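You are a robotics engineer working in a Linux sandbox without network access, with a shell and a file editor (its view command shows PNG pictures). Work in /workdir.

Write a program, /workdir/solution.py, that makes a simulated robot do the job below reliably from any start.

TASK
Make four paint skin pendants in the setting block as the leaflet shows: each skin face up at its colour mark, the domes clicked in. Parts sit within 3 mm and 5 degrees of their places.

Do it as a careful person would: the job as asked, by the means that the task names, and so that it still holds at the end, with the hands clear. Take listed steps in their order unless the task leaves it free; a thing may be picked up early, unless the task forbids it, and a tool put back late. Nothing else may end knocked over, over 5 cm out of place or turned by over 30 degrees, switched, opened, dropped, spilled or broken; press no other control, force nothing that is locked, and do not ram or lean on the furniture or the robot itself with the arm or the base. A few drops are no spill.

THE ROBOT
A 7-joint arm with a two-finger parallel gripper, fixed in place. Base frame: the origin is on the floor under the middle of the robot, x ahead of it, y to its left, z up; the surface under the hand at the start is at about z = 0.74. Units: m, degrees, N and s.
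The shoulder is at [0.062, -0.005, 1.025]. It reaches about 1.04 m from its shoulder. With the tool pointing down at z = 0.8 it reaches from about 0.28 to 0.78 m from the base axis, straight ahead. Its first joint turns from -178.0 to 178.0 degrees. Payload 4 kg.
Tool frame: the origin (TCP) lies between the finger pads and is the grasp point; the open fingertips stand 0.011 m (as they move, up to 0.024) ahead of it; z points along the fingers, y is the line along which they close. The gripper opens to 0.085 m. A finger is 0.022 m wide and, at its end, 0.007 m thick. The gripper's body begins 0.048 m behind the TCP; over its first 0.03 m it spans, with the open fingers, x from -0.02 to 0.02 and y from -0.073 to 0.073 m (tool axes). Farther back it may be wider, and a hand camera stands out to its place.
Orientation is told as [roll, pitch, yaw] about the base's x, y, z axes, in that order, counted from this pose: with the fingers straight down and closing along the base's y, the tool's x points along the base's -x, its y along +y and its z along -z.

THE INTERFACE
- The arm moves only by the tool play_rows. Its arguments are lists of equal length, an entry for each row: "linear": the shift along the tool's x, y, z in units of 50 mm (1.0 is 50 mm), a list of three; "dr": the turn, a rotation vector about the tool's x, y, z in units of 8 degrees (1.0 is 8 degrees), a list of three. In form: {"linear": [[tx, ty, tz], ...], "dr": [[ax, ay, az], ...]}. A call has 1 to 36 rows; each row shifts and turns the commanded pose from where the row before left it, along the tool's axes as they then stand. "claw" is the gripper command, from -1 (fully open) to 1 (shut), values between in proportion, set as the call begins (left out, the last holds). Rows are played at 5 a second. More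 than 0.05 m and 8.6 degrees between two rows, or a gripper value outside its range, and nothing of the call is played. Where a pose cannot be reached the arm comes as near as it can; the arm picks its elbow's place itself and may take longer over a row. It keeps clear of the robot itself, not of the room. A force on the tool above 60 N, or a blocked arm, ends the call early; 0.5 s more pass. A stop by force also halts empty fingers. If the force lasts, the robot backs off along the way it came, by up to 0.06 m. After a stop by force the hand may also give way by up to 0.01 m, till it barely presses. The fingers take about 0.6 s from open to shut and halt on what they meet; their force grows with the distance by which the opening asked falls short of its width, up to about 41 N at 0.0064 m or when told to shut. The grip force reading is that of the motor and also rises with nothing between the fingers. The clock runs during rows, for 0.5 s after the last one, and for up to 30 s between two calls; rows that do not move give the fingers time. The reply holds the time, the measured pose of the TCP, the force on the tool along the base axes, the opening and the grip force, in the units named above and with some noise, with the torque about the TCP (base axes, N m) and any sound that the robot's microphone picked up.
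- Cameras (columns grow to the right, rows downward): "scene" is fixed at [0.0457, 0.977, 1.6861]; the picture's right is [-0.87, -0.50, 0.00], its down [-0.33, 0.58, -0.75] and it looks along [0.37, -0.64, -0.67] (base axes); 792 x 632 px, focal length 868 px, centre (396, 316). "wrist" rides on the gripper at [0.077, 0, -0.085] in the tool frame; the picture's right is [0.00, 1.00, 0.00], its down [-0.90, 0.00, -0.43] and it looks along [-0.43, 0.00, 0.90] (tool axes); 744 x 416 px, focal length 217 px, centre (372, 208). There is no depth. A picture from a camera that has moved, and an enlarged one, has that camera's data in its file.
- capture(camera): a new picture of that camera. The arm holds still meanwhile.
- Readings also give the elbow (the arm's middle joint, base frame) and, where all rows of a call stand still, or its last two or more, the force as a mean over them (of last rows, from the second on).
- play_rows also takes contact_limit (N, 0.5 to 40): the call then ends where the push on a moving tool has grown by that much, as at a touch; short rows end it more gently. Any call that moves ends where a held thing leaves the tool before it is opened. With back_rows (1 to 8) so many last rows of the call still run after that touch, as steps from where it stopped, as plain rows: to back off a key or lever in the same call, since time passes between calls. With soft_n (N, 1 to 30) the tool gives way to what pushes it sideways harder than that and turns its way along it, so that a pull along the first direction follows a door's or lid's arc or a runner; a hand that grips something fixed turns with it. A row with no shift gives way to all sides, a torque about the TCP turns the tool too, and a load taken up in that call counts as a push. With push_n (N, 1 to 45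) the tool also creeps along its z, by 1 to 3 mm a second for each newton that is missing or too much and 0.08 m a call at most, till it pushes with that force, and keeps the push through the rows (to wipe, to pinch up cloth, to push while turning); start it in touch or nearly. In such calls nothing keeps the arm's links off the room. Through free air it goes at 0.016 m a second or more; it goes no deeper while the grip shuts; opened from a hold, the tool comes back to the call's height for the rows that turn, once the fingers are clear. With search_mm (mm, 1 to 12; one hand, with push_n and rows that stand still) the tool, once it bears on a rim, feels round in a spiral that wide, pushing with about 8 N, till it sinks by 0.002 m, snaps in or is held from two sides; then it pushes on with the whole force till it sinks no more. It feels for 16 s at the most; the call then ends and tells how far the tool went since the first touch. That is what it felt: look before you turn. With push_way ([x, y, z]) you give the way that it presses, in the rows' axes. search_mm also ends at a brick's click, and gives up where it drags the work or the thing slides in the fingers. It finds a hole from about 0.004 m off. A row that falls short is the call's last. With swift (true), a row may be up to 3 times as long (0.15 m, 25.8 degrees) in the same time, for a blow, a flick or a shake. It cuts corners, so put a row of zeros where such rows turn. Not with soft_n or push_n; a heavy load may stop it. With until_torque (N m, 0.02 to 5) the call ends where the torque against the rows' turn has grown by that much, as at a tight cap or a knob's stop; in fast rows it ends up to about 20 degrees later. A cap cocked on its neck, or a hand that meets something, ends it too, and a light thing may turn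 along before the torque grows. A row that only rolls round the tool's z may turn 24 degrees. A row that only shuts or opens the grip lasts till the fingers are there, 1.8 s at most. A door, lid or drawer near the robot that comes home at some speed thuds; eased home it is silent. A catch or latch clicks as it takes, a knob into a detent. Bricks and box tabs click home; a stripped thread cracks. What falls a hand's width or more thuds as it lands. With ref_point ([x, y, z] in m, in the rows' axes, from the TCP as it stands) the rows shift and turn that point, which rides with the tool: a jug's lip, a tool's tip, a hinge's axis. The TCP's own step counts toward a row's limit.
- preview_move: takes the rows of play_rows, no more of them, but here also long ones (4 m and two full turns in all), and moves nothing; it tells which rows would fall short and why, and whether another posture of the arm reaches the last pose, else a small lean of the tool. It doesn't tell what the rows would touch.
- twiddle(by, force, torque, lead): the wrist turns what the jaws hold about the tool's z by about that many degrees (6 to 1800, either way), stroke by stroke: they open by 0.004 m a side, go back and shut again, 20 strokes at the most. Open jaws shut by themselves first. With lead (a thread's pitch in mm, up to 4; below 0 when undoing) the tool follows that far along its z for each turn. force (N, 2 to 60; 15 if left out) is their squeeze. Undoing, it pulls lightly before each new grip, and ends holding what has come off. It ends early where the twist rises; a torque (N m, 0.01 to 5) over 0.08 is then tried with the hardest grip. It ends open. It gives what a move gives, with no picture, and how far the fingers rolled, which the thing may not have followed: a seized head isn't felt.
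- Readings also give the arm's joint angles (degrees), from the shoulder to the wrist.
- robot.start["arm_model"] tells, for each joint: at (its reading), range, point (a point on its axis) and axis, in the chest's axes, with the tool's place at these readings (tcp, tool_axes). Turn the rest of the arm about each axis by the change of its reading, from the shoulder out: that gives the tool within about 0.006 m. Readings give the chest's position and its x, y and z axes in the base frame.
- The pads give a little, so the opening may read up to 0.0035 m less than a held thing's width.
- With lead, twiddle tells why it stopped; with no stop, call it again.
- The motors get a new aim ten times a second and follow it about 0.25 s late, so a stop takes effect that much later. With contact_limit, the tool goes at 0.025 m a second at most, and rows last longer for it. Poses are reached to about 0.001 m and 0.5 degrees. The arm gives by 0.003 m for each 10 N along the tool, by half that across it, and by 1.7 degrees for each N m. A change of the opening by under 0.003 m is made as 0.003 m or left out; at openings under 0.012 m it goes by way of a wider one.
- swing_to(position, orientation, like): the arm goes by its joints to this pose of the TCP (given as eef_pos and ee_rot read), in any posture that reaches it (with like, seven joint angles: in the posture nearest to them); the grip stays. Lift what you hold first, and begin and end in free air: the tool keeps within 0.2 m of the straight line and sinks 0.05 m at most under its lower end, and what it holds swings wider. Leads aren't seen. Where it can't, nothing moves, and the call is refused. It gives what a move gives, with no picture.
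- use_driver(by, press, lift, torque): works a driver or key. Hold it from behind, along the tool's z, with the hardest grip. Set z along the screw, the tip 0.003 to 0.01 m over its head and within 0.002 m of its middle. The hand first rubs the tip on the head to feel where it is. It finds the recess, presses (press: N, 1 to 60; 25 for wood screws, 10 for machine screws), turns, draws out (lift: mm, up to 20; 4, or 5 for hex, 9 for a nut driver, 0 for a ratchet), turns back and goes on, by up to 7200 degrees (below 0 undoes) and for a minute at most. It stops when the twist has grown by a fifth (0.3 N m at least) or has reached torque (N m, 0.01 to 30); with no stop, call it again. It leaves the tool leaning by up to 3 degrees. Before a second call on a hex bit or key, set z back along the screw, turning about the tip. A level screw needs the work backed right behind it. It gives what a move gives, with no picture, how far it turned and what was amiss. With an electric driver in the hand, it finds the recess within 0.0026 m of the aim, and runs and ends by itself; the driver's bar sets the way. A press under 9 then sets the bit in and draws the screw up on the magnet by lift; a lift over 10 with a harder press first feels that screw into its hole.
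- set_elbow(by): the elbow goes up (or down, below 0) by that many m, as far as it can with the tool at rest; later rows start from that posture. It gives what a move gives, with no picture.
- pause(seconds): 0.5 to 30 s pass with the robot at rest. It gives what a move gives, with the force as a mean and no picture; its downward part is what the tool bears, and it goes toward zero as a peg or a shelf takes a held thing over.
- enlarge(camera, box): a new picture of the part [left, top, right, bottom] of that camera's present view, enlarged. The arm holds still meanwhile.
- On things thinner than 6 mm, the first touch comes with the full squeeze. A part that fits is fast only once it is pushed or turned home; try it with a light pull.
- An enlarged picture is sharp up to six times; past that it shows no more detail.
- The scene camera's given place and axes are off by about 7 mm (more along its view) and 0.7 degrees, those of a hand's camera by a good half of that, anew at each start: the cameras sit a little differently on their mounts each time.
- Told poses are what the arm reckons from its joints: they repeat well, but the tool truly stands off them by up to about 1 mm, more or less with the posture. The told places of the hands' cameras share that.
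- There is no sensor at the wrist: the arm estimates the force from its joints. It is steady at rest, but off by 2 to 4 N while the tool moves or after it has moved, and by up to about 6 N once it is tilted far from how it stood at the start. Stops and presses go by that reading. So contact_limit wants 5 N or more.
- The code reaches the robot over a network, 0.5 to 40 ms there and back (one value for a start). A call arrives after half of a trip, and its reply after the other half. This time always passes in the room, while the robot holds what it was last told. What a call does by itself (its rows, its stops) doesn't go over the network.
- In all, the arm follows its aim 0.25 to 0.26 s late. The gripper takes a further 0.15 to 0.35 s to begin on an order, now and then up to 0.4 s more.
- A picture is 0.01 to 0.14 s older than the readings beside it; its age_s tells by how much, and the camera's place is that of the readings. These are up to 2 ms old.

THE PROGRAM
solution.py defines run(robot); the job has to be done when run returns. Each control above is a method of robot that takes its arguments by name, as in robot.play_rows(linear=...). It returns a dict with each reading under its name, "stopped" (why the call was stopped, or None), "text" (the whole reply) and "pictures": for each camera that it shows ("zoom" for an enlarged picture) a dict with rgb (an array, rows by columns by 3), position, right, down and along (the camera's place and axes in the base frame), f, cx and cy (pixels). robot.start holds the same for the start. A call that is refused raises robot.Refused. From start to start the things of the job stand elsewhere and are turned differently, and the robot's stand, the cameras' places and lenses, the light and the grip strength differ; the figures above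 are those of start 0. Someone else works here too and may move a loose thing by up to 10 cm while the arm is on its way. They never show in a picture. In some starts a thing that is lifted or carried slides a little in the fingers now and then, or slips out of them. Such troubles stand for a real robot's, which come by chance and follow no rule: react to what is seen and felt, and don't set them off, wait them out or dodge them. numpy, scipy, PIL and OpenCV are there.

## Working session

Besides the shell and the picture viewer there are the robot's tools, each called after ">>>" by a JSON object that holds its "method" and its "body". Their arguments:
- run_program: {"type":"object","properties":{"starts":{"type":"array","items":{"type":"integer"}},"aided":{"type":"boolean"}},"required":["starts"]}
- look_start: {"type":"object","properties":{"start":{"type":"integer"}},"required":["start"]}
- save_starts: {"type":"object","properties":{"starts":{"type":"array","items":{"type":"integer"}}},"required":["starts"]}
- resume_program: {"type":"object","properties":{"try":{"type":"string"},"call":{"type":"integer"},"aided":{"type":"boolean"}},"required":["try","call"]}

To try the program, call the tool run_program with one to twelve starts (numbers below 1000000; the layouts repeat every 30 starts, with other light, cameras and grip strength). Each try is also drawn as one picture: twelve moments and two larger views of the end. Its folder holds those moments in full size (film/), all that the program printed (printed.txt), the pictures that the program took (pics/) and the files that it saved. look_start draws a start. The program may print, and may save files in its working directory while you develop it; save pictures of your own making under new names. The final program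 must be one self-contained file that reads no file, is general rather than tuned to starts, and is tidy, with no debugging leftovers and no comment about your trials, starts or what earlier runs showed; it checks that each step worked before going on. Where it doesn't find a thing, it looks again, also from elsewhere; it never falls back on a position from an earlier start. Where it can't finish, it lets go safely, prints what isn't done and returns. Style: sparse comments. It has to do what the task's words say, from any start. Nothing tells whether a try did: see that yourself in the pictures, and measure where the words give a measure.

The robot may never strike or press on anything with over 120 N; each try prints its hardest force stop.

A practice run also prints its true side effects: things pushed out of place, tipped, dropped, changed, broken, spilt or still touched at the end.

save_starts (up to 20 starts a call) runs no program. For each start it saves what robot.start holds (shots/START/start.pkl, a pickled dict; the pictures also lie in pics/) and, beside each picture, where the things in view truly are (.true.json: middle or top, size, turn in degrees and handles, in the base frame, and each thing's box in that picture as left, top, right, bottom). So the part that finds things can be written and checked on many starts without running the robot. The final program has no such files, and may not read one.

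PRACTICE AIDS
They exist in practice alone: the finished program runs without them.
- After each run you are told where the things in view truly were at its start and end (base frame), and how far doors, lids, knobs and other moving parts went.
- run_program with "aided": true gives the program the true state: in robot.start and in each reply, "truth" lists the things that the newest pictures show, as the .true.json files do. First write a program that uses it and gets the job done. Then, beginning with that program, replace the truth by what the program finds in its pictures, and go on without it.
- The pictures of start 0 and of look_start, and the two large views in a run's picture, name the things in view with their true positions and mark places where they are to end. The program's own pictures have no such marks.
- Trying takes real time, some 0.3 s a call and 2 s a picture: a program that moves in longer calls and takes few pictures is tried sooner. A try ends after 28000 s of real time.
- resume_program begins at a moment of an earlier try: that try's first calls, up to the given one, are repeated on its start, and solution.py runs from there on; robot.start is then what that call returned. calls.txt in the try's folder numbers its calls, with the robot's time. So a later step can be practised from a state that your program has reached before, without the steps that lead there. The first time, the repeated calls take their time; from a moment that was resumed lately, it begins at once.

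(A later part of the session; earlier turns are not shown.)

```bash
cd /workdir/dev; cat src/h_bench.py src/i_hand.py
```

```text
class Bench:
    """What is known of the things on the table, and the search for them."""

    def __init__(self, eyes):
        self.eyes, self.arm = eyes, eyes.arm
        self.block, self.boards, self.hues = None, [], None
        self.filled = [0] * 4
        self.parts, self.spots, self.doubts, self.posts = [], [], [], []
        self.map = self.free = None
        self.unsearched = np.zeros((0, 3))

    def nest(self, i):
        return self.block.centre + turn_z(self.block.yaw) @ (NEST_X[i], NEST_Y, 0)

    def loop_way(self):
        return towards(self.block.yaw + 90)

    def block_pose(self):
        return np.r_[self.block.centre, self.block.yaw]

    def set_block(self, pose):
        self.block = Slab(pose[:3], pose[3], BLOCK_SIZE)

    def fit_block(self, view, pose, reach, held=None):
        """Draws the block onto a picture; tells whether it is there."""
        def outline(pose, view):
            uv, normal, sign, weight = block_outline(pose, view, np.equal(self.filled, 0))
            if held:
                hull = cv2.convexHull(view.project(ring_round(held.base, held.kind.radius + 9 * MM)).astype(np.float32))
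                weight = weight * [cv2.pointPolygonTest(hull, tuple(p), False) < 0 for p in uv]
            return uv, normal, sign, weight

        pose, share = fit_edges([view], outline, pose, [reach] * 3 + [reach / 2 / MM], (18, 12, 7, 4, 2, 2))
        if share > 0.55:
            self.set_block(pose)
        return share > 0.55

    def see_block(self, i, held=None):
        """Measures the block anew round nest i, from where the hand stands."""
        view = self.eyes.look(ring_round(self.nest(i) - 8 * MM * self.loop_way(), 50 * MM))
        return self.fit_block(view, self.block_pose(), 1.5 * MM, held)

    def block_view(self, pose):
        """A picture of the whole block from above."""
        self.eyes.stand(pose[:3], 0.235, 0.01)
        frame = [ring_round(pose[:3] + turn_z(pose[3]) @ (x, -5 * MM, 0), 45 * MM) for x in NEST_X[[0, 3]]]
        return self.eyes.look(np.vstack(frame))

    def find_block(self):
        first = self.arm.bearing(self.arm.pos if self.block is None else self.block.centre)
        for turned, radius in ((0, 0.58), (-25, 0.58), (25, 0.58), (0, 0.48), (-55, 0.55), (55, 0.55), (0, 0.66),
                               (-90, 0.55), (90, 0.55)):
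            view = self.eyes.overhead(np.clip(first + turned, -150, 150), radius)
            for pose in Overview([view], at_height(view.eye, BLOCK_Z)).block_guesses():
                view = self.block_view(pose)
                closer = Overview([view], pose[:3]).block_guesses()
                if self.fit_block(view, closer[0] if closer else pose, 4 * MM):
                    return
        raise Trouble("the setting block is not to be seen")

    def calibrate(self):
        """Learns how the camera sits on its mount, and the marks' colours."""
        for turned in (0, -20, 20):
            fingers = self.eyes.finger_views(self.arm.bearing(self.block.centre) + turned)
            view = self.block_view(self.block_pose())
            mount, pose, share = fit_mount(fingers, view, self.block_pose())
            if share > 0.35 and abs(pose[2] - BLOCK_Z) < 3 * MM:
                self.eyes.mount = mount
                self.set_block(pose)
                marks = [self.nest(i) + (MARK_Y - NEST_Y) * self.loop_way() for i in range(4)]
                self.hues = np.array([face_colour(view, mark, UP, 5 * MM) for mark in marks])
                return
            self.find_block()
        raise Trouble("the camera cannot be squared with the fingers")

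    def survey(self):
        """Maps the boards, the free top and the leaflet."""
        bearing = self.arm.bearing(self.block.centre)
        views = [self.eyes.overhead(bearing + turned, radius) for turned, radius in ((-25, 0.58), (0, 0.58), (22, 0.66))]
        self.map = Overview(views, at_height(self.block.centre, BOARD_Z - 2 * MM))
        self.boards = self.map.boards(self.block)
        free = self.map.free_top(self.boards + [self.block])
        self.arm.fence = self.map.leaflet_foot(free)
        self.free = cv2.dilate(free.astype(np.float32), disc(15))

    def search_boards(self):
        """Notes the round things on the boards, and leaves the rest of the table to be searched."""
        for board in self.boards:
            self.search_round([board.centre])
            self.unsearched = self.unsearched[board.outside(self.unsearched) < 20 * MM]
            while len(self.unsearched):
                self.search_on()
        self.search_round([self.block.centre] + [board.centre for board in self.boards])

    def on_free_top(self, points):
        return self.map.read(self.free, points) > 0.5

    def places(self):
        """A grid over the free top within reach."""
        points = self.map.points[::8, ::8].reshape(-1, 3)
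        reach = np.linalg.norm((points - self.arm.shoulder)[:, :2], axis=1)
        return points[self.on_free_top(points) & (reach > 0.33) & (reach < 0.92)]

    def search_round(self, way):
        """Starts a new search that spreads out from these points."""
        points = self.places()
        distance = np.min([np.linalg.norm((points - p)[:, :2], axis=1) for p in way], axis=0)
        self.unsearched = points[np.argsort(distance)][:np.count_nonzero(distance < 0.45)]

    def search_on(self):
        """Takes a picture of the next patch and notes the round things in it."""
        first = self.unsearched[0]
        patch = self.unsearched[np.linalg.norm(self.unsearched - first, axis=1) < 0.07]
        middle = at_height(patch.mean(0), TABLE_Z + 16 * MM)
        self.eyes.stand(middle, 0.27, -0.02)
        view = self.eyes.look(ring_round(middle, 0.07))
        uv = view.project(self.unsearched[:, None] + ring_round(np.zeros(3), 27 * MM))
        shown = (view.inside(uv) & view.clear_of_hand(uv)).all(1)
        shown[0] |= not shown.any() or apart(middle, first) < 10 * MM
        self.unsearched = self.unsearched[~shown]
        for spot in round_things(view, middle, 560):
            known = self.spots + [part.base for part in self.parts] + [self.nest(i) for i in range(4)]
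            if all(apart(spot, p) > 14 * MM for p in known) and self.on_free_top(spot[None])[0]:
                self.spots.append(spot)

    def examine(self, spot):
        """Identifies what lies at the spot and puts it on record."""
        part = self.eyes.identify(spot, np.unique(np.r_[self.levels()[0], self.floor(ring_round(spot, 15 * MM))]))
        self.doubts = [other for other in self.doubts if apart(other, spot) > 14 * MM] + ([] if part else [spot])
        if part and not any(count and apart(part.base, self.nest(i)) < 4 * MM for i, count in enumerate(self.filled)):
            self.parts = [other for other in self.parts if apart(other.base, part.base) > 10 * MM] + [part]
            lifts = part.base[2] - self.levels()
            if part.kind is DOME:
                on_cap = tilt_of(part.axis) < 6 and np.abs(lifts - CAP_LIFT).min() < 1.5 * MM
                part.shape = DOME_BACK if on_cap else DOME
            if part.kind is SKIN and abs(part.colour) < PALE:
                part.shape = SKIN_BACK
            if tilt_of(part.axis) < (6 if part.upturned() else 2.5):
                part.axis = UP
                if part.kind is SKIN and np.abs(lifts).min() > 2.2 * MM:
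                    self.posts.append(part.base)

    def look_for(self, way):
        """Looks for a part that was lost somewhere along this way."""
        count = len(self.parts)
        self.search_round(way)
        for _ in range(8):
            if len(self.parts) > count or not len(self.unsearched):
                return
            known = len(self.spots)
            self.search_on()
            while len(self.spots) > known:
                self.examine(self.spots.pop())

    def mark_of(self, colour):
        """The number of the mark that has this colour, or None."""
        off = np.abs(np.angle(self.hues * np.conj(colour), deg=True))
        return int(off.argmin()) if abs(colour) > PALE and off.min() < 35 else None

    def find(self, kind, i):
        """A loose part of this kind for nest i; one that lies face down may be the one."""
        while True:
            for part in sorted(self.parts, key=lambda part: (part.upturned(), apart(part.base, self.nest(i)))):
                if part.kind is kind and (part.shape is not SKIN or self.mark_of(part.colour) == i):
                    return part
            if self.spots:
                self.spots.sort(key=lambda spot: -apart(spot, self.arm.pos))
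                self.examine(self.spots.pop())
            elif len(self.unsearched):
                self.search_on()
            else:
                self.spots = self.doubts + [part.base for part in self.parts]
                self.spots += [self.nest(k) for k in range(4) if not self.filled[k]]
                self.parts, self.doubts = [], []
                self.search_boards()
                raise Missing(f"no {kind.name} is to be found")

    def lies_flat(self, part):
        """Whether it is a skin with no post under it."""
        return part.kind is SKIN and not any(apart(post, part.base) < 8 * MM for post in self.posts)

    def forget(self, part):
        self.parts = [other for other in self.parts if other is not part]

    def levels(self):
        """The heights of the table, the boards and the block, as the arm reckons them."""
        return np.array([TABLE_Z, BOARD_Z, BLOCK_Z]) + self.block.centre[2] - BLOCK_Z

    def floor(self, points):
        """The height of the table, board or block under each point."""
        height, board_top, block_top = self.levels()
        for slab, top in [(board, board_top) for board in self.boards] + [(self.block, block_top)]:
            height = np.where(slab.outside(points) < 4 * MM, top, height)
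        return height

    def heights(self, points, without=None):
        """The height of whatever lies under each point, but for one part."""
        height = self.floor(points)
        rounds = [(part.base, part.kind.radius + 3 * MM, part.top()) for part in self.parts if part is not without]
        loops = [(part.base + LOOP_AT * part.pointer, 7 * MM, part.top() if part.upturned() else
                  (part.base + LOOP_AT * part.pointer)[2] + 2.5 * MM) for part in self.parts if part.pointer is not None]
        rounds += loops
        rounds += [(spot, 24 * MM, TABLE_Z + 25 * MM) for spot in self.spots]
        rounds += [(post, 11 * MM, post[2]) for post in self.posts]
        for i, count in enumerate(self.filled):
            rounds.append((self.nest(i), RING_OUT, self.block.centre[2] + RING_HEIGHT))
            if not (without and without.kind is TRAY and apart(without.base, self.nest(i)) < 5 * MM):
                rounds.append((self.nest(i), TRAY.radius + MM, self.block.centre[2] + TOPS[count]))
        for centre, radius, top in rounds:
            near = np.linalg.norm((points - centre)[..., :2], axis=-1) < radius
            height = np.where(near, np.maximum(height, top), height)
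        return height

    def free_places(self, on_post=False):
        """Level places with room for the fingers, best first: posts if asked for, then boards, then the table."""
        taken = self.spots + self.doubts + [part.base for part in self.parts]
        posts = [post for post in self.posts if all(apart(post, p) > 30 * MM for p in taken)]
        if on_post and posts:
            return sorted(posts, key=lambda post: apart(post, self.arm.pos))
        points = self.places()
        reach = np.linalg.norm((points - self.arm.shoulder)[:, :2], axis=1)
        clear = (self.block.outside(points) > 45 * MM) & (points @ self.arm.fence[0] < self.arm.fence[1] - 80 * MM)
        points = points[(reach > 0.42) & (reach < 0.66) & clear]
        height = self.heights(points)
        inner = self.heights(points[:, None] + ring_round(np.zeros(3), 28 * MM))
        outer = self.heights(points[:, None] + ring_round(np.zeros(3), 40 * MM))
        unfit = (np.abs(inner - height[:, None]).max(1) > MM) | (outer.max(1) > height + MM)
        for p in taken + self.posts:
            unfit |= np.linalg.norm((points - p)[:, :2], axis=1) < 55 * MM
        cost = np.linalg.norm((points - self.arm.pos)[:, :2], axis=1) + 0.25 * (height < self.levels()[1]) + 10 * unfit
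        return np.c_[points[:, :2], height][np.argsort(cost)]


GRIP_HEIGHT = {TRAY: 4.2 * MM, SKIN: -2 * MM, DOME: 3.4 * MM}
HIGHEST_GRIP = {TRAY: 6.2 * MM, SKIN: 0.8 * MM, DOME: 5.2 * MM}
FINGER_ROOM = 11 * MM
SQUEEZE = 3.5 * MM
LOW_LEAN, TIPPING_LEAN = 65.0, -53.0
HULL = np.array([(x, y, z) for z, low, high, half in ((-20, -15, 15, 50), (-48, -22, 22, 70), (-65, -35, 35, 65),
                                                      (-85, -53, 85, 50), (-100, -53, 95, 30), (-130, -53, 70, 45),
                                                      (-160, -53, 70, 45), (-200, -53, 53, 45), (-280, -53, 53, 45))
                 for x in (low, high) for y in np.linspace(-half, half, 7)]) * MM


def finger_points(opening):
    """Points on the fingers' ends and outer sides, in the tool frame."""
    return np.array([(x * MM, side * (opening / 2 + out * MM), tip_ahead(opening) - back * MM)
                     for x in np.linspace(-11, 11, 5) for side in (-1, 1)
                     for out, back in ((0, 0), (7.5, 0), (11, 10), (16, 22))])


def levelling(part, pointer):
    """The turn that lays the part level with its pointer this way."""
    level = turn(-lean_of(part.axis))
    return turn_z(heading(pointer) - heading(level @ part.pointer)) @ level


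class Hand:
    """Picks parts up and sets them down. The held part is kept in the tool frame."""

    def __init__(self, bench):
        self.bench, self.eyes, self.arm = bench, bench.eyes, bench.arm
        self.held = None
        self.chance = np.random.default_rng(0)

    def plan_grip(self, part, nest, whim):
        """The best tool pose across the part. A slanted grip costs a second one, from a level place."""
        arm, kind = self.arm, part.kind
        upright, width = turn(lean_of(part.axis)), 2 * kind.radius
        fingers = np.vstack([finger_points(width + FINGER_ROOM), finger_points(width)])
        options = []
        for way in np.arange(0, 360, 7.5):
            across, fancy = upright @ towards(way), whim * self.chance.random()
            for slant in (0, -8, 8, -16, 16, -24, 24, -32, 32, -40, 40):
                along = turn(across * np.radians(slant)) @ -part.axis
                rot = np.c_[np.cross(across, along), across, along]
                lean = tilt_of(-along)
                cost = fancy + (lean / 20) ** 2 + abs(arm.spin_of(part.base, rot)) / 300 + (slant != 0) * 3 + abs(slant) / 30
                if part.pointer is not None and not slant:
                    cost += 6 * (not arm.reaches(nest + 0.03 * UP, levelling(part, self.bench.loop_way()) @ rot))
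                    cost += 2 * (part.pointer @ across) ** 2 + 0.7 * (part.pointer @ rot[:, 0] < 0)
                if lean < 38:
                    options.append((cost, rot))
        best = (np.inf, None)
        for cost, rot in sorted(options, key=lambda option: option[0]):
            if cost >= best[0]:
                break
            for shift in (0, -5 * MM, 5 * MM):
                p = part.base + GRIP_HEIGHT[kind] * part.axis + shift * rot[:, 0] - tip_ahead(width) * rot[:, 2]
                if not (arm.reaches(p, rot) and arm.reaches(p - 0.03 * rot[:, 2], rot)):
                    continue
                points = p + fingers @ rot.T
                gap = 0.1 * MM if kind is SKIN else 0.8 * MM
                rise = max((self.bench.heights(points, part) + gap - points[:, 2]).max() / part.axis[2], 0)
                excess = max(GRIP_HEIGHT[kind] + rise - HIGHEST_GRIP[kind], 0)
                total = cost + (rise + 5 * excess + 0.1 * abs(shift) + arm.crowding(p, rot) / 4) / MM
                if total < best[0]:
                    best = (total, (p + (rise - excess) * part.axis, rot))
        if best[1] is None:
            raise Trouble(f"a {kind.name} lies out of reach")
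        return best[1]

    def holds(self):
        return self.held is not None and abs(self.arm.gap - 2 * self.held.kind.radius) < 0.65 * SQUEEZE

    def in_world(self):
        return self.held.moved(self.arm.rot, self.arm.pos)

    def in_tool(self, part):
        return part.moved(self.arm.rot.T, -self.arm.rot.T @ self.arm.pos)

    def grip(self, part, p, rot):
        """Looks at the part once more from close by, and shuts the fingers on it."""
        arm, kind = self.arm, part.kind
        along = rot[:, 2] if tilt_of(-rot[:, 2]) < 45 else -UP
        arm.set_opening(2 * kind.radius + FINGER_ROOM)
        if not arm.travel(p - 0.028 * along, rot):
            raise Trouble(f"the hand cannot get over a {kind.name}")
        self.bench.forget(part)
        seen = locate(part, [self.eyes.look_at(part, 11 * MM)], 5 * MM)
        if not seen.is_there():
            raise Lost(f"a {kind.name} is no longer where it was", [part.base])
        p = p + (seen.base - part.base) * (1, 1, 0)
        lies_flat = self.bench.lies_flat(part)
        arm.move(p - 14 * MM * along)
        if arm.feel(p - arm.aim - lies_flat * 2 * MM * along, 2 * MM):
            arm.move(arm.pos - 0.8 * MM * along)
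        elif lies_flat:
            arm.land()
        if (p - arm.pos) @ along < 4 * MM:
            arm.set_opening(2 * kind.radius - SQUEEZE)
            self.held = self.in_tool(seen)
            self.held.base[1] = 0
        if not self.holds():
            self.let_go(2 * kind.radius + FINGER_ROOM)
            raise Lost(f"the fingers missed a {kind.name}", [part.base])

    def pick(self, part, nest, whim):
        self.grip(part, *self.plan_grip(part, nest, whim))
        arm, rot = self.arm, self.arm.aim_rot
        clear = arm.aim - 8 * MM * rot[:, 2]
        away = clear - arm.crowding(at_height(clear, LOW_Z), rot) * arm.fence[0]
        self.carry([(clear, rot)] + self.skim([(clear, rot), (away, rot)]), 0.015)
        self.check_held()

    def check_grip(self, since):
        if not self.holds():
            name, self.held = self.held.kind.name, None
            raise Lost(f"a {name} slipped from the fingers", np.linspace(since, self.arm.pos, 5))

    def skim(self, way):
        """Poses along the way, each leg just high enough to clear what lies under it: a part that slips falls little."""
        poses = []
        for (a, a_rot), (b, b_rot) in zip(way, way[1:]):
            under = self.bench.heights(np.linspace(a, b, 40)[:, None] + ring_round(np.zeros(3), 27 * MM)).max()
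            lean = max(np.hypot(*rot[:2, 2]) for rot in (a_rot, b_rot))
            z = max(under + 36 * MM, LOW_Z) + 18 * MM * lean
            poses += [(at_height(a, z), a_rot)] * 2 + [(at_height(b, z), b_rot)]
        return poses

    def carry(self, poses, step=0.03):
        since = self.arm.pos
        arrived = self.arm.follow(poses, step)
        self.check_grip(since)
        if not arrived:
            raise Trouble("the hand cannot get there")

    def check_held(self):
        """Measures how the part sits between the fingers: as before, sunk, or swung.
        The greater a change, the more clearly it has to show."""
        arm = self.arm
        for _ in range(3):
            arm.rest()
            self.check_grip(arm.pos)
            part = self.in_world()
            views = [self.eyes.look_at(part, 11 * MM)]
            seen = locate(part, views, 0)
            sunk = locate(part, views, 0, np.arange(-4.5, -1.4, 0.5) * MM)
            if sunk.merit() > 1.1 * seen.merit() and sunk.base[2] < part.base[2] - 1.4 * MM:
                seen = sunk
            swings = turn(np.radians(np.arange(-42, 43, 3))[:, None] * arm.rot[:, 1])
            swung = locate(part, views, 8 * MM, np.arange(-4, 2) * MM, swings @ part.axis)
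            change = np.linalg.norm(swung.base - seen.base) / (20 * MM) + 0.6 * np.linalg.norm(swung.axis - part.axis)
            if swung.merit() > (1.3 + change) * seen.merit():
                seen = swung
            if seen.is_there():
                self.held = self.in_tool(seen.read_face(views))
                return
            self.carry([(arm.aim + 12 * MM * (UP + arm.aim_rot[:, 1]), arm.aim_rot)])
        raise Trouble(f"a {part.kind.name} cannot be made out in the fingers")

    def pose_for(self, place, pointer=None):
        """The tool pose that has the held part level at the place."""
        arm, part, across = self.arm, self.in_world(), self.bench.loop_way()
        if pointer is not None and part.pointer is not None:
            rots = [levelling(part, pointer) @ arm.rot]
        else:
            level = turn(-lean_of(part.axis)) @ arm.rot
            rots = [turn_z(heading(across) - heading(level[:, 1]) + angle) @ level for angle in np.arange(0, 360, 15.0)]

        def cost(rot):
            p = place - rot @ self.held.base
            turning = abs(arm.spin_of(p, rot) - arm.spin_of(arm.pos, arm.rot))
            return (100 * (not arm.reaches(at_height(p, TRAVEL_Z), rot)) + arm.crowding(p, rot) / (4 * MM)
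                    + turning / 90 + 2 * abs(rot[:, 1] @ across))

        rot = min(rots, key=cost)
        return place - rot @ self.held.base, rot

    def let_go(self, opening):
        arm = self.arm
        arm.set_opening(opening)
        self.held = None
        clear = arm.aim - 15 * MM * arm.aim_rot[:, 2]
        arm.follow([(clear, arm.aim_rot), (at_height(clear, TRAVEL_Z), arm.aim_rot)], 0.01)

    def set_aside(self):
        """Lays the held part down on a free, level place."""
        arm, kind = self.arm, self.held.kind
        place = self.bench.free_places(kind is SKIN)[0]
        p, rot = self.pose_for(place)
        since = arm.pos
        arm.follow(self.skim([(arm.aim, arm.aim_rot), (p, rot)]) + [(p + 18 * MM * UP, rot)], 0.03)
        self.check_grip(since)
        arm.feel((p[2] - 12 * MM - arm.aim[2]) * UP, 1.5 * MM)
        self.let_go(2 * kind.radius + FINGER_ROOM)
        self.bench.examine(place)

    def laid_over(self, part, centre, in_tool, lean):
        """A pose with the hand leaning far over, camera up if the lean is above 0, that has the point in_tool
        at the centre; None where there is no room for that."""
        arm, bench = self.arm, self.bench
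        spin = arm.spin_of(arm.pos, arm.rot)
        ways = np.arange(-90, 91, 15.0) if lean > 0 else np.outer((-1, 1), np.arange(90, 136, 15.0)).ravel()
        for way in sorted(ways, key=lambda way: abs(way - spin) + 90 * self.chance.random()):
            rot = turn_z(way) @ arm.attitude(centre, 0, lean)
            p = centre - rot @ in_tool
            hull, fingers = (p + points @ rot.T for points in (HULL, finger_points(2 * part.kind.radius + FINGER_ROOM)))
            on_loop = lean > 0 and part.pointer is not None and abs(part.pointer @ rot[:, 1]) > 0.5
            if (arm.reaches(p, rot) and arm.reaches(at_height(p, TRAVEL_Z), rot) and not arm.crowding(p, rot)
                    and bench.on_free_top(hull).all() and (hull[:, 2] > bench.heights(hull, part) + 2 * MM).all()
                    and (fingers[:, 2] > bench.heights(fingers, part)).all() and not on_loop):
                return p, rot
        return None

    def turn_over(self, part):
        """Takes a level part from low at one side, swings it over and lets it tip onto its other face.
        Tells whether it lay so that this could be done."""
        arm, bench, width = self.arm, self.bench, 2 * part.kind.radius
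        middle, lean = part.base + part.shape.wall / 2 * UP, np.radians(LOW_LEAN)
        across_pad = np.clip((middle[2] - bench.floor(middle) - 3.6 * MM) / np.sin(lean), 0, 11 * MM)
        in_tool = np.array([across_pad - 11 * MM, 0, tip_ahead(width) - 5 * MM])
        taking = self.laid_over(part, middle, in_tool, LOW_LEAN)
        if taking is None or tilt_of(part.axis) > 3 or bench.lies_flat(part):
            return False
        self.grip(part, *taking)
        self.carry([(at_height(arm.aim, TRAVEL_Z), arm.aim_rot)], 0.015)
        for place in bench.free_places():
            tipping = self.laid_over(part, place + 24 * MM * UP, in_tool, TIPPING_LEAN)
            if tipping:
                break
        else:
            raise Trouble(f"there is no room to turn a {part.kind.name} over")
        p, rot = tipping
        self.carry([(at_height(p, TRAVEL_Z), rot), (p + 15 * MM * UP, rot)])
        arm.feel(-30 * MM * UP, 1.5 * MM)
        arm.move(arm.pos + MM * UP)
        self.let_go(width + FINGER_ROOM)
        bench.look_for([place])
        return True
```

```bash
cd /workdir/dev; cat src/j_job.py; cat build.sh
```

```text
STEPS = ("tray", "skin", "dome", "click", "last look")
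SEAT = {TRAY: 0.0, SKIN: 3.2 * MM, DOME: 6.0 * MM}
DOME_TOP = 12.8 * MM
LANE = 62 * MM
TRIES = 10


class Job:
    def __init__(self, robot):
        self.arm = Arm(robot)
        self.eyes = Eyes(self.arm)
        self.bench = Bench(self.eyes)
        self.hand = Hand(self.bench)
        self.stage = [0] * 4
        self.failures = np.zeros((4, len(STEPS)), int)

    def fall_back(self, i, stage):
        self.stage[i] = self.bench.filled[i] = stage

    def fetch(self, kind, i):
        """Gets a part for nest i squarely into the hand. One that is held amiss, or was not
        seen clearly, is first laid on a level place."""
        bench, hand = self.bench, self.hand
        for attempt in range(5):
            part = bench.find(kind, i)
            if part.upturned() and hand.turn_over(part):
                continue
            hand.pick(part, bench.nest(i), self.failures[i, self.stage[i]])
            p, rot = hand.pose_for(bench.nest(i), bench.loop_way())
            face_up = not part.upturned() and (part.share > 0.8 or attempt > 0)
            known = hand.held.pointer is not None if kind is TRAY else bench.mark_of(hand.held.colour) in (i, None)
            if face_up and known and tilt_of(-rot[:, 2]) < 8 and abs(self.arm.spin_of(p, rot)) < MAX_SPIN + 8:
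                return
            hand.set_aside()
        raise Trouble(f"no square grip on a {kind.name}")

    def bring(self, i):
        """Carries the part round the other nests to where the camera has nest i in full view. Gives its seat."""
        arm, bench, hand, kind = self.arm, self.bench, self.hand, self.hand.held.kind
        nest, across = bench.nest(i), bench.loop_way()
        p, rot = hand.pose_for(nest, across)
        way = [(arm.aim, arm.aim_rot)]
        if apart(arm.aim, nest) > LANE:
            aside = (arm.aim - nest) @ across
            lane = np.copysign(LANE, aside)
            if abs(aside) < LANE:
                way.append((arm.aim + (lane - aside) * across, arm.aim_rot))
            way.append((nest + lane * across, rot))
        hand.carry(hand.skim(way + [(p - 0.04 * rot[:, 0], rot)]))
        if not bench.see_block(i, hand.in_world()):
            hand.set_aside()
            bench.find_block()
            raise Trouble("the block was not where it had been")
        tray = Part(TRAY, bench.nest(i), UP)
        if kind is not TRAY:
            tray = locate(tray, [self.eyes.look_at(tray, 10 * MM)], 3 * MM)
            if not tray.is_there():
                hand.set_aside()
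                self.settle(i)
                raise Trouble("the tray was not to be made out")
        hand.check_held()
        return tray.base + SEAT[kind] * UP

    def insert(self, i):
        """Lowers the held part onto its seat; it lifts and tries again if it comes down high or off centre."""
        arm, bench, hand, kind = self.arm, self.bench, self.hand, self.hand.held.kind
        brink = RING_HEIGHT if kind is TRAY else TOPS[1] - SEAT[kind]
        seat, shift = self.bring(i), np.zeros(3)
        for attempt in range(5):
            p, rot = hand.pose_for(seat + shift + (brink + 4 * MM) * UP, bench.loop_way())
            hover = 10 * MM if apart(arm.aim, p) > 5 * MM else 0
            hand.carry([(p + hover * UP, rot)], 0.02)
            arm.feel(-(hover + 13 * MM) * UP)
            arm.rest()
            hand.check_grip(arm.pos)
            miss = hand.in_world().base - seat
            centred = np.hypot(*miss[:2]) < (0.7 + 0.2 * attempt) * MM
            if miss[2] < brink + 6 * MM and centred if kind is SKIN else miss[2] < 0.6 * brink:
                hand.let_go(2 * kind.radius + 7 * MM)
                return
            if kind is TRAY and miss[2] > brink + 4 * MM:
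                bench.spots.append(seat)
                raise Trouble("something lies in the nest")
            if kind is DOME and miss[2] > brink + 6 * MM:
                return hand.set_aside()
            shift = 0.7 * MM * towards(137.0 * attempt) if centred else shift - 0.5 * at_height(miss, 0)
            if attempt == 1 and kind is not SKIN:
                seat, shift = self.bring(i), np.zeros(3)
        raise Trouble(f"the {kind.name} does not go in")

    def review(self, i):
        """Looks at nest i from three sides. Gives its tray and the pictures."""
        bench, eyes = self.bench, self.eyes
        eyes.stand(bench.nest(i), *STANDPOINTS[0])
        if not bench.see_block(i):
            bench.find_block()
        views = [eyes.view_from(standpoint, bench.nest(i)) for standpoint in STANDPOINTS]
        seated = Part(TRAY, bench.nest(i), UP)
        tray = locate(seated, views, 9 * MM)
        if bench.filled[i] < 3:
            tipped = locate(seated, views, 9 * MM, np.arange(3) * 1.5 * MM, axes_round((0, 5, 10)))
            tray = tipped if tipped.merit() > tray.merit() else tray
            if not tray.is_there():
                self.fall_back(i, 0)
                raise Lost("the tray is not in its nest", [bench.nest(i)])
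        if not tray.is_there():
            raise Trouble("the pendant is not to be made out")
        return tray.read_face(views), views

    def askew(self, kind, tray, views):
        """The skin or dome if it has caught on the tray's rim."""
        seat = tray.base + SEAT[kind] * UP
        guess = resting_guess(kind, [seat[2], tray.base[2] + TOPS[1]], [seat[2]], (6, 12, 18))
        part = best_matches(views, tray.base + TOPS[1] * UP, 16 * MM, [guess], 0.3 * MM)[0].polished(views)
        off = apart(part.base, seat) > 3 * MM or (tilt_of(part.axis) > 5 and part.base[2] > seat[2] + MM)
        return part.read_face(views) if off and part.is_there() else None

    def upside_down(self, tray, views):
        """The dome if it stands on its cap in the tray."""
        seat = tray.base + SEAT[DOME] * UP
        front = locate(Part(DOME, seat, UP), views, 2 * MM)
        back = locate(Part(DOME_BACK, seat + (CAP_LIFT - 0.5 * MM) * UP, UP), views, 2 * MM)
        return back if back.merit() > 0.97 * front.merit() and back.share > 0.7 else None

    def drag(self, skin, tray):
        """Draws a skin off the rim into its tray with the shut fingertips."""
        arm = self.arm
        p = skin.base + tip_ahead(0) * UP
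        arm.set_opening(0)
        arm.travel(p + 12 * MM * UP, arm.attitude(p))
        arm.feel(-16 * MM * UP)
        arm.move(at_height(tray.base, arm.aim[2]), step=MM, push_n=5)
        arm.rest()
        arm.move(at_height(arm.aim, TRAVEL_Z), step=0.01)

    def straighten(self, tray):
        """Turns a tray where it lies till its loop points the right way."""
        hand = self.hand
        hand.grip(tray, *hand.plan_grip(tray, tray.base, 0))
        self.arm.move(*hand.pose_for(hand.in_world().base, self.bench.loop_way()))
        hand.let_go(2 * TRAY.radius + 7 * MM)

    def settle(self, i):
        """Checks the tray and the skin in nest i, and puts right what sits askew."""
        bench = self.bench
        for _ in range(4):
            tray, views = self.review(i)
            nest, count = bench.nest(i), bench.filled[i]
            skin = count == 2 and self.askew(SKIN, tray, views)
            if skin and bench.mark_of(skin.colour) == i:
                self.drag(skin, tray)
                continue
            colours = sorted((face_colour(view, tray.base + TRAY.wall * UP, UP, 8 * MM) for view in views), key=abs)
            if bench.mark_of(colours[1]) == i:
                bench.filled[i] = max(count, 2)
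            elif count == 2:
                self.fall_back(i, 1)
                raise Lost("the skin is not in its tray", [nest])
            if tray.pointer is None or apart(tray.base, nest) > 2.8 * MM or tilt_of(tray.axis) > 2.6:
                if count < 3:
                    self.fall_back(i, 0)
                    bench.parts.append(tray)
                raise Trouble("the tray sits askew")
            if abs(wrap(heading(tray.pointer) - heading(bench.loop_way()))) < (2.5 if count == 1 else 3.5):
                return
            self.straighten(tray)
        raise Trouble("a part stays askew")

    def set_part(self, i):
        kind = KINDS[self.stage[i]]
        if self.bench.filled[i] == self.stage[i]:
            self.fetch(kind, i)
            try:
                self.insert(i)
            except Lost as lost:
                if apart(lost.way[-1], self.bench.nest(i)) > 20 * MM:
                    raise
            self.bench.filled[i] += 1
        if kind is not DOME:
            self.settle(i)

    def click(self, i):
        """Feels whether the dome lies in its tray, and presses it with the shut fingers till it snaps in."""
        arm, bench = self.arm, self.bench
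        nest = bench.nest(i)
        touch = nest + (SEAT[DOME] + DOME_TOP + tip_ahead(0)) * UP
        arm.set_opening(0)
        arm.travel(touch + 10 * MM * UP, arm.aim_rot if apart(arm.aim, nest) < 10 * MM else arm.attitude(nest))
        arm.rest()
        touched, clicked = arm.feel(-20 * MM * UP), False
        seated = touched and arm.pos[2] < touch[2] + (2 + self.failures[i, 3]) * MM
        while seated and not clicked and arm.force[2] < 35 and arm.aim[2] > touch[2] - 18 * MM:
            arm.move(arm.aim - 2 * MM * UP)
            clicked = "heard" in arm.text
        arm.follow([(touch + 8 * MM * UP, arm.aim_rot)], 0.005)
        arm.move(at_height(arm.aim, TRAVEL_Z))
        if clicked:
            return
        tray, views = self.review(i)
        dome = self.upside_down(tray, views) or self.askew(DOME, tray, views)
        if dome:
            self.fall_back(i, 2)
            bench.parts.append(dome)
            raise Trouble("the dome sits askew")
        if not touched and apart(bench.nest(i), nest) < 3 * MM:
            self.fall_back(i, 2)
            raise Lost("the dome is not in its tray", [nest])
        raise Trouble("the dome did not click")

    def take_step(self, i):
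        stage = self.stage[i]
        try:
            (self.set_part, self.set_part, self.set_part, self.click, self.settle)[stage](i)
            self.stage[i] += 1
        except (Trouble, self.arm.robot.Refused) as trouble:
            print(f"Pendant {i + 1}, {STEPS[stage]}: {trouble}.")
            self.failures[i, stage] += 4 if isinstance(trouble, Missing) else 1
            self.recover(trouble)

    def recover(self, trouble):
        """Empties the hand, frees a cramped arm, and looks for what has gone astray."""
        arm, cramped = self.arm, "at its end" in self.arm.text
        try:
            if self.hand.held:
                self.hand.set_aside()
        except Lost as lost:
            trouble = lost
        if cramped:
            arm.move(at_height(arm.aim, TRAVEL_Z + 0.07))
            arm.square_up()
        if isinstance(trouble, Lost):
            self.bench.look_for(trouble.way)

    def work(self):
        self.arm.square_up()
        self.bench.find_block()
        self.bench.calibrate()
        self.bench.survey()
        self.bench.search_boards()
        while True:
            due = [i for i, stage in enumerate(self.stage) if stage < len(STEPS) and self.failures[i, stage] < TRIES]
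            if not due:
                return
            self.take_step(min(due, key=lambda i: (0, 1, 3, 2, 4)[self.stage[i]]))

    def finish(self):
        """Lets go of what is still held, lifts the hand clear and tells what is not done."""
        try:
            if self.hand.held:
                self.hand.set_aside()
            self.eyes.stand(self.bench.block.centre if self.bench.block else self.arm.pos, 0.28)
        finally:
            for i, stage in enumerate(self.stage):
                if stage < len(STEPS):
                    print(f"Not done: pendant {i + 1} lacks", ", ".join(STEPS[stage:]))


def run(robot):
    job = Job(robot)
    for phase in (job.work, job.finish):
        try:
            phase()
        except Exception as error:
            print(f"Stopped: {error}")
#!/bin/sh
cd /workdir/dev; cat src/*.py $@ > /workdir/solution.py; python -m pyflakes /workdir/solution.py 2>/dev/null; python -c "import ast;ast.parse(open('/workdir/solution.py').read())"; wc -l /workdir/solution.py
```

```bash
cd /workdir/dev; cat trace.py | head -120; for r in "102 174 184" "102 240 270"; do set -- $r; echo == $1; awk -v A=$2 -v B=$3 '{n=substr($2,2)+0; if(n>=A&&n<=B) print}' ../runs/028_start$1/trace.txt | grep -v "  check_held" | cut -c1-200; done
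```

```text
# ---- development tracing
import time as _time, functools as _ft, pickle as _pk, traceback as _tb
np.set_printoptions(precision=1, suppress=True, linewidth=200)
_S = dict(t=0.0, n=0, truth=None, rec=[], views={})
_F = open('trace.txt', 'w')
def _d(p):
    if p is None: return 'None'
    return '%s %s tilt %.1f sc %.2f sh %.2f %s' % (p.kind.name + "-back" * p.upturned(), p.base * 1e3, tilt_of(p.axis), p.score, p.share,
        ('ptr %.1f' % heading(p.pointer)) if p.pointer is not None else ('hue %.0f %.2f' % (np.angle(p.colour, deg=True), abs(p.colour)) if p.kind is SKIN else ''))
def _pd(p): return p and dict(kind=p.kind.name, up=p.upturned(), base=p.base, axis=p.axis, pointer=p.pointer, score=p.score, share=p.share, colour=p.colour)
def _log(*a): print('%6.1f #%d' % (_S['t'], _S['n']), *a, file=_F, flush=True)
_print = print
def print(*a, **k):
    if 'file' in k: return _print(*a, **k)
    _log('>>>', *a); _print('%.0f' % _S['t'], *a)
def _wrap(cls, name, after):
    f = getattr(cls, name)
    @_ft.wraps(f)
    def g(self, *a, **k):
        r = f(self, *a, **k); m = after(self, r, *a, **k)
        if m is not None: _log(name, m)
        return r
    setattr(cls, name, g)
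_LIMIT = 2200
class _Stop(BaseException): pass
class _Robot:
    def __init__(s, r): s.r = r; s.start = r.start; s.Refused = r.Refused
    def __getattr__(s, n):
        f = getattr(s.r, n)
        def g(**k):
            o = f(**k); _S['n'] += 1; _S['t'] = o.get('clock', _S['t'])
            if _S['n'] > _LIMIT: raise _Stop()
            if 'joint angles' in o: _S.setdefault('J',[]).append([_S['n']]+list(o['joint angles']))
            if o.get('truth'): _S['truth'] = o['truth']
            t = o['text']
            if o.get('stopped') or 'heard' in t or 'out of reach' in t:
                st = (o.get('stopped') or '')
                _log('   !', st[:18] if 'changed by as much' in st else st[:200], [l[:110] for l in t.split('\n') if 'heard' in l or 'out of reach' in l] or '', np.array(o['eef_pos']) * 1e3, o['contact_force'], o['finger_gap'])
            return o
        return g
def _view(s, r, picture, tool_pos, gap, mount):
    s.no = _S['n']; _S['views'][s.no] = dict(p=tool_pos, gap=gap, mount=mount, truth=_S['truth'], t=_S['t'])
_wrap(View, '__init__', _view)
_locate = locate
def locate(part, views, span, rises=(0,), axes=None):
    r = _locate(part, views, span, rises, axes)
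    who = _tb.extract_stack(limit=2)[0].name
    _S['rec'].append(dict(who=who, part=_pd(part), views=[v.no for v in views], span=span, rises=rises, axes=axes, result=_pd(r)))
    _log('  ' + who, _d(r), 'd', (r.base - part.base) * 1e3, 'dt %.1f' % np.degrees(np.arccos(min(1, r.axis @ part.axis))))
    return r
def _ident(s, r, spot, *a):
    _S['rec'].append(dict(who='identify', spot=spot, n=_S['n'], result=_pd(r)))
    return '%s -> %s' % (spot[:2] * 1e3, _d(r))
_wrap(Eyes, 'identify', _ident)
_wrap(Bench, 'find_block', lambda s, r: s.block_pose() * (1e3, 1e3, 1e3, 1))
_wrap(Bench, 'calibrate', lambda s, r: '%s %s %s hues %s' % (s.eyes.mount[:3] * 1e3, np.degrees(s.eyes.mount[3:]), s.block_pose() * (1e3, 1e3, 1e3, 1), np.angle(s.hues, deg=True)))
def _survey(s, r):
    im = s.map.rgb.copy(); im[s.free < .5] = im[s.free < .5] * .6 + (100, 0, 0); im[np.abs(s.map.points @ s.arm.fence[0] - s.arm.fence[1]) < .002] = (0, 255, 255); _S["fence"] = s.arm.fence
    for b in s.boards: im[np.abs(b.outside(s.map.points)) < .0012] = (0, 255, 0)
    for p in s.spots: im[np.abs(np.linalg.norm((s.map.points - p)[..., :2], axis=2) - .024) < .001] = (255, 255, 0)
    cv2.imwrite('map.png', np.clip(im[..., ::-1], 0, 255).astype(np.uint8))
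    return '%d spots, boards %s' % (len(s.spots), [(b.size * 1e3).round().tolist() for b in s.boards])
_wrap(Bench, "search_boards", _survey)
_wrap(Bench, 'look_for', lambda s, r, way: '%d parts %d spots' % (len(s.parts), len(s.spots)))
_wrap(Bench, 'free_places', lambda s, r, *a: r[0] * 1e3)
_wrap(Hand, 'laid_over', lambda s, r, part, c, it, lean: r and '%s spin %.0f in_tool %s' % (r[0] * 1e3, s.arm.spin_of(*r), it * 1e3))
_wrap(Hand, 'plan_grip', lambda s, r, part, *a: '%s lean %.0f slant %.0f spin %.0f h %.1f' % (part.kind.name, tilt_of(-r[1][:, 2]), np.degrees(np.arccos(min(1, -r[1][:, 2] @ part.axis))), s.arm.spin_of(*r), 1e3 * (r[0] + tip_ahead(2 * part.kind.radius) * r[1][:, 2] - part.base) @ part.axis))
_wrap(Hand, 'check_held', lambda s, r: 'base %s axis %s gap %.1f %s' % (s.held.base * 1e3, np.degrees(s.held.axis[:2]), s.arm.gap * 1e3, '' if s.held.pointer is None else 'ptr %.1f' % heading(s.held.pointer)))
_let_go = Hand.let_go
def _lg(s, *a):
    if s.held: _log('let_go at', s.in_world().base * 1e3, 'spin %.0f lean %.1f' % (s.arm.spin_of(s.arm.pos, s.arm.rot), tilt_of(-s.arm.rot[:, 2])))
    return _let_go(s, *a)
Hand.let_go = _lg
_wrap(Bench, 'see_block', lambda s, r, i, *a: '%s nest %d %s yaw %.1f' % (r, i, s.nest(i) * 1e3, s.block.yaw))
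_wrap(Job, 'review', lambda s, r, i: 'loop %s' % (None if r[0].pointer is None else '%.1f' % wrap(heading(r[0].pointer) - heading(s.bench.loop_way()))))
_bm = best_matches
def _askew(s, r, kind, tray, views):
    _S['rec'].append(dict(who='askew', kind=kind.name, tray=_pd(tray), views=[v.no for v in views], result=_pd(r)))
    return _d(r)
_wrap(Job, 'askew', _askew)
_wrap(Arm, 'square_up', lambda s, r: '%s from %s' % (s.joints, s.robot.start['joint angles']))
_wrap(Hand, 'turn_over', lambda s, r, p: '%s %s' % (r, _d(p)))
_wrap(Job, 'drag', lambda s, r, *a: '')
_wrap(Job, 'straighten', lambda s, r, *a: '')
_plan = Arm.plan; _S['path'] = []
def _pl(s, poses, step):
    lin, dr = _plan(s, poses, step); p, rot = s.aim, s.aim_rot
    for l, d in zip(lin, dr):
        p = p + rot @ l * 0.05; rot = rot @ turn(np.radians(d) * 8); _S['path'].append(np.r_[_S['n'], p, rot.ravel()])
    return lin, dr
Arm.plan = _pl
_wrap(Job, 'bring', lambda s, r, *a: 'seat %s' % (r * 1e3))
_rest = Arm.rest
def _r(s):
    if not s.rested:
        a, ar = s.aim, s.aim_rot; _rest(s)
        _S['err'].append(np.r_[_S['n'], (s.pos - a) * 1e3, Rotation.from_matrix(s.rot @ ar.T).as_rotvec(degrees=True)])
Arm.rest = _r; _S['err'] = []
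_wrap(Job, 'take_step', lambda s, r, i: '=========== %d %s' % (i, s.stage))
_work = Job.work
def _w(s):
    try: _work(s)
    except Exception: _log(_tb.format_exc()); raise
Job.work = _w
_run = run
def run(robot):
    t = _time.time()
    try: _run(_Robot(robot))
    except _Stop: print('CALL LIMIT')
    finally:
        _pk.dump(dict(rec=_S['rec'], views=_S['views'], err=_S['err'], path=_S['path'], fence=_S.get('fence'), J=_S.get('J')), open('rec.pkl', 'wb'))
        print('end, %d calls, real %.0f s' % (_S['n'], _time.time() - t))
== 102
 194.4 #175   grip tray [723.5 336.1 748.8] tilt 0.1 sc 0.77 sh 0.96 ptr -120.3 d [ 0.   0.  -0.1] dt 0.1
 201.8 #181 check_held base [-0.6 -0.1 26.4] axis [7.7 0.1] gap 35.6 ptr 150.1
 204.3 #182    ! stopped in row 10: the held thing left the tool; the commanded pose is now the measured one  [677.2 316.1 804.6] [0.3, 0.3, -1.5] 0.032
 204.3 #182 >>> Pendant 1, tray: a tray slipped from the fingers.
== 102
 276.9 #240   grip tray [606.8 392.  748.7] tilt 0.1 sc 0.81 sh 0.97 ptr 120.4 d [-0.4 -0.1 -0.1] dt 0.1
 283.6 #246 check_held base [-0.3 -0.1 26.5] axis [-0.2 -0.4] gap 35.6 ptr -0.4
 285.9 #247    ! stopped in row 9: the held thing left the tool; the commanded pose is now the measured one  [602.6 334.8 802.1] [-0.9, -0.4, -1.1] 0.032
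 285.9 #247 >>> Pendant 2, tray: a tray slipped from the fingers.
 296.8 #260 identify [604.5 353.3] -> tray [604.8 352.8 748.6] tilt 0.3 sc 0.80 sh 0.94 ptr 88.0
 296.8 #260 look_for 9 parts 2 spots
 296.8 #260 take_step =========== 1 [1, 0, 0, 0]
 296.8 #260 plan_grip tray lean 0 slant 0 spin 42 h 4.2
 304.9 #264   grip tray [604.7 352.5 748.6] tilt 0.0 sc 0.77 sh 0.94 ptr 88.0 d [-0.1 -0.3  0. ] dt 0.0
 310.5 #268    ! stopped in row 5: the held thing left the tool; the commanded pose is now the measured one  [605.  352.6 803.2] [-0.2, 0.2, -1.1] 0.0312
 310.5 #268 >>> Pendant 2, tray: a tray slipped from the fingers.
```

```bash
cd /workdir/dev; for r in "100 522 575" "101 890 945" "105 315 375" "107 530 570"; do set -- $r; echo == $1; awk -v A=$2 -v B=$3 '{n=substr($2,2)+0; if(n>=A&&n<=B) print}' ../runs/028_start$1/trace.txt | grep -v "  check_held" | cut -c1-170; done
```

```text
== 100
 621.7 #523   grip dome [ 661.1 -155.2  748.4] tilt 0.1 sc 0.78 sh 0.92  d [ 0.1  0.4 -0. ] dt 0.1
 628.2 #529 check_held base [ 0.3 -0.2 27.5] axis [0.1 0.6] gap 30.4 
 633.7 #532 see_block True nest 0 [693.4 128.6 763.1] yaw 173.0
 633.7 #533   bring tray [694.1 127.2 763.4] tilt 0.4 sc 0.81 sh 0.88  d [ 0.6 -1.4  0.3] dt 0.4
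 633.7 #534 check_held base [ 0.3 -0.1 27.5] axis [0.1 0.6] gap 30.4 
 633.7 #534 bring seat [694.1 127.2 769.4]
 639.9 #536    ! stopped in row 21:  [693.9 126.7 797.8] [-1.1, 1.0, 1.7] 0.0304
 640.9 #537 let_go at [694.1 127.1 770.4] spin 71 lean 0.5
 643.4 #539 take_step =========== 0 [3, 2, 2, 2]
 650.1 #543    ! stopped in row 14:  [694.2 128.8 807.8] [-0.5, -0.7, 2.9] 0.0
 656.6 #549 see_block True nest 0 [692.7 128.4 763.8] yaw 172.9
 662.9 #558   review tray [693.6 127.6 763.7] tilt 0.4 sc 0.67 sh 0.83  d [ 0.8 -0.8 -0.1] dt 0.4
 662.9 #558 review loop -0.3
 662.9 #558   upside_down dome [693.8 127.4 769.8] tilt 0.3 sc 0.66 sh 0.79  d [ 0.3 -0.2  0.1] dt 0.3
 662.9 #558   upside_down dome-back [693.2 128.3 772.1] tilt 0.2 sc 0.65 sh 0.63  d [-0.3  0.7 -0.2] dt 0.2
 662.9 #558 askew None
 662.9 #558 >>> Pendant 1, click: the dome did not click.
 662.9 #558 take_step =========== 0 [3, 2, 2, 2]
 673.1 #562    ! stopped in row 14:  [693.4 128.7 807.7] [-0.1, 0.9, 1.4] 0.0
 678.8 #570    !  ['heard: snap'] [693.7 129.  806.3] [-7.4, -0.1, 22.0] 0.0
 681.0 #572 take_step =========== 0 [4, 2, 2, 2]
 681.0 #572 plan_grip dome lean 31 slant 0 spin 21 h 3.4
== 101
1137.8 #890   grip dome [ 147.  -654.3  748.1] tilt 0.1 sc 0.78 sh 0.93  d [-0.2 -0.4  0.1] dt 0.1
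1144.6 #896 check_held base [ 0.  -0.  26.4] axis [0.2 0.1] gap 30.0 
1150.3 #899 see_block True nest 3 [ 486.6 -476.6  762.8] yaw -39.8
1150.3 #900   bring tray [ 487.4 -476.3  762.9] tilt 0.1 sc 0.70 sh 0.92  d [0.8 0.3 0.1] dt 0.1
1150.3 #901 check_held base [ 0.1  0.  26.4] axis [0.3 0.1] gap 30.0 
1150.3 #901 bring seat [ 487.4 -476.3  768.9]
1156.4 #903    ! stopped in row 21:  [ 487.7 -476.8  797.1] [-1.7, 2.6, 0.9] 0.03
1157.4 #904 let_go at [ 487.5 -476.9  770.7] spin -82 lean 0.4
1159.9 #906 take_step =========== 3 [4, 4, 4, 3]
1166.6 #910    ! stopped in row 14:  [ 486.7 -476.6  807.4] [-2.2, 1.8, -0.8] 0.0
1173.7 #916 see_block True nest 3 [ 486.3 -476.   763.1] yaw -39.7
1180.2 #925   review tray [ 486.7 -476.2  763.1] tilt 0.0 sc 0.68 sh 0.71  d [ 0.4 -0.2  0. ] dt 0.0
1180.2 #925 review loop 0.7
1180.2 #925   upside_down dome [ 486.4 -475.8  769.2] tilt 0.1 sc 0.70 sh 0.69  d [-0.3  0.4  0.1] dt 0.1
1180.2 #925   upside_down dome-back [ 485.6 -476.4  771.6] tilt 0.2 sc 0.68 sh 0.66  d [-1.1 -0.3 -0.2] dt 0.2
1180.2 #925 askew None
1180.2 #925 >>> Pendant 4, click: the dome did not click.
1180.2 #925 take_step =========== 3 [4, 4, 4, 3]
1190.2 #929    ! stopped in row 14:  [ 486.8 -476.4  807.4] [-0.4, 2.3, 2.4] 0.0
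1195.4 #936    !  ['heard: snap'] [ 487.5 -477.2  805.8] [-4.7, 5.6, 19.4] 0.0
1197.7 #938 take_step =========== 3 [4, 4, 4, 4]
1202.1 #942 see_block True nest 0 [ 351.9 -365.4  763.3] yaw -39.7
== 105
 370.5 #319 check_held base [ 0.1  0.1 26.3] axis [7.7 0. ] gap 35.4 ptr 60.1
 376.4 #322 see_block True nest 3 [532.5 116.1 763.9] yaw -79.8
 376.4 #323 check_held base [ 0.   0.1 26.3] axis [7.7 0. ] gap 35.4 ptr 18.1
 376.4 #323 bring seat [532.5 116.1 763.9]
 382.9 #325    ! stopped in row 20:  [529.9 115.1 792.4] [-1.4, -0.3, 1.0] 0.0347
 386.9 #328    ! stopped in row 9:   [529.3 114.4 792.4] [-0.8, -0.3, 0.8] 0.0347
 390.2 #332 see_block True nest 3 [532.6 116.  763.9] yaw -79.8
 390.2 #333 check_held base [-0.2  0.2 26.5] axis [ 5.5 -0.8] gap 34.7 ptr 7.8
 390.2 #333 bring seat [532.6 116.  763.9]
 396.1 #335    ! stopped in row 18:  [530.7 115.  793.2] [-0.8, 1.1, 1.0] 0.0347
 400.1 #338    ! stopped in row 9:   [530.2 114.5 793. ] [-0.5, 0.1, 0.8] 0.0347
 403.9 #341    ! stopped in row 8:   [530.8 116.  793. ] [-1.0, 0.4, 1.2] 0.0347
 404.9 #342 >>> Pendant 4, tray: the tray does not go in.
 404.9 #342 free_places [ 547.6 -156.8  748.6]
 411.7 #344    ! stopped in row 16:  [ 544.6 -156.9  775.1] [-0.4, 0.6, 1.7] 0.0347
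 411.7 #344 let_go at [ 546.9 -156.3  748.7] spin 28 lean 5.7
 423.6 #356 identify [ 547.6 -156.8] -> tray [ 546.8 -156.4  749.2] tilt 0.1 sc 0.73 sh 0.90 ptr -63.2
 423.6 #356 take_step =========== 3 [1, 1, 1, 0]
 423.6 #356 plan_grip tray lean 0 slant 0 spin -35 h 4.2
 431.0 #360   grip tray [ 546.8 -156.3  749.1] tilt 0.1 sc 0.78 sh 1.00 ptr -63.2 d [-0.   0.1 -0.1] dt 0.1
 437.7 #366 check_held base [ 0.1  0.2 26.6] axis [-0.2  0.1] gap 34.7 ptr 10.9
 442.9 #369 see_block True nest 3 [532.9 115.7 763.9] yaw -79.8
 442.9 #370 check_held base [ 0.1  0.2 26.6] axis [-0.3  0.2] gap 34.7 ptr 10.8
 442.9 #370 bring seat [532.9 115.7 763.9]
 448.9 #372    ! stopped in row 21:  [533.5 116.  790.6] [-1.3, -0.8, -0.3] 0.0347
 449.9 #373 let_go at [533.6 115.8 764. ] spin 7 lean 0.3
== 107
 626.2 #532    !  ['heard: snap'] [649.3 112.2 805.5] [-6.5, 0.8, 21.4] 0.0
 628.4 #534 take_step =========== 0 [4, 2, 2, 2]
 628.4 #534 plan_grip dome lean 0 slant 0 spin -1 h 3.4
 634.3 #538   grip dome [ 616.7 -145.9  748.7] tilt 0.1 sc 0.80 sh 0.93  d [0.3 0.1 0. ] dt 0.1
 640.4 #542 >>> Pendant 2, dome: the fingers missed a dome.
 651.2 #555 identify [ 616.  -145.7] -> dome [ 616.5 -146.   748.6] tilt 0.7 sc 0.78 sh 0.92 
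 651.2 #555 look_for 3 parts 0 spots
 651.2 #555 take_step =========== 1 [4, 2, 2, 2]
 651.2 #555 plan_grip dome lean 0 slant 0 spin -16 h 3.4
 657.7 #559   grip dome [ 616.6 -145.8  748.7] tilt 0.0 sc 0.82 sh 0.99  d [0.2 0.2 0.1] dt 0.0
 664.2 #565 check_held base [ 0.4 -0.  27.1] axis [0.1 0.3] gap 30.0 
 669.2 #568 see_block True nest 1 [600.3 143.9 763.3] yaw 146.6
 669.2 #569   bring tray [599.7 143.5 763.4] tilt 0.1 sc 0.72 sh 0.91  d [-0.6 -0.4  0.1] dt 0.1
 669.2 #570 check_held base [ 0.4  0.  27.1] axis [-0.   0.3] gap 30.0 
 669.2 #570 bring seat [599.7 143.5 769.4]
```

```bash
cd /workdir/runs/028_start107; ls; sed -n 535,546p calls.txt | cut -c1-260
```

```text
calls.txt
film
film.png
map.png
pics
printed.txt
rec.pkl
solution.py
trace.txt
535 629.8 s play_rows
536 633.3 s play_rows
537 634.3 s pause
538 634.3 s enlarge
539 635.1 s play_rows
540 638.0 s play_rows
541 638.7 s play_rows
542 640.4 s play_rows
543 641.7 s play_rows
544 643.2 s play_rows
545 644.2 s pause
546 644.2 s enlarge
```

```bash
cd /workdir/runs/028_start107; sed -n 557,566p calls.txt | cut -c1-260; cd ..; grep -h "missed" 02[5-8]_*/printed.txt
```

```text
557 656.7 s play_rows
558 657.7 s pause
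559 657.7 s enlarge
560 658.6 s play_rows
561 660.7 s play_rows
562 661.7 s play_rows
563 663.2 s play_rows
564 664.2 s pause
565 664.2 s enlarge
566 668.2 s play_rows
616 Pendant 3, skin: the fingers missed a skin.
640 Pendant 2, dome: the fingers missed a dome.
```

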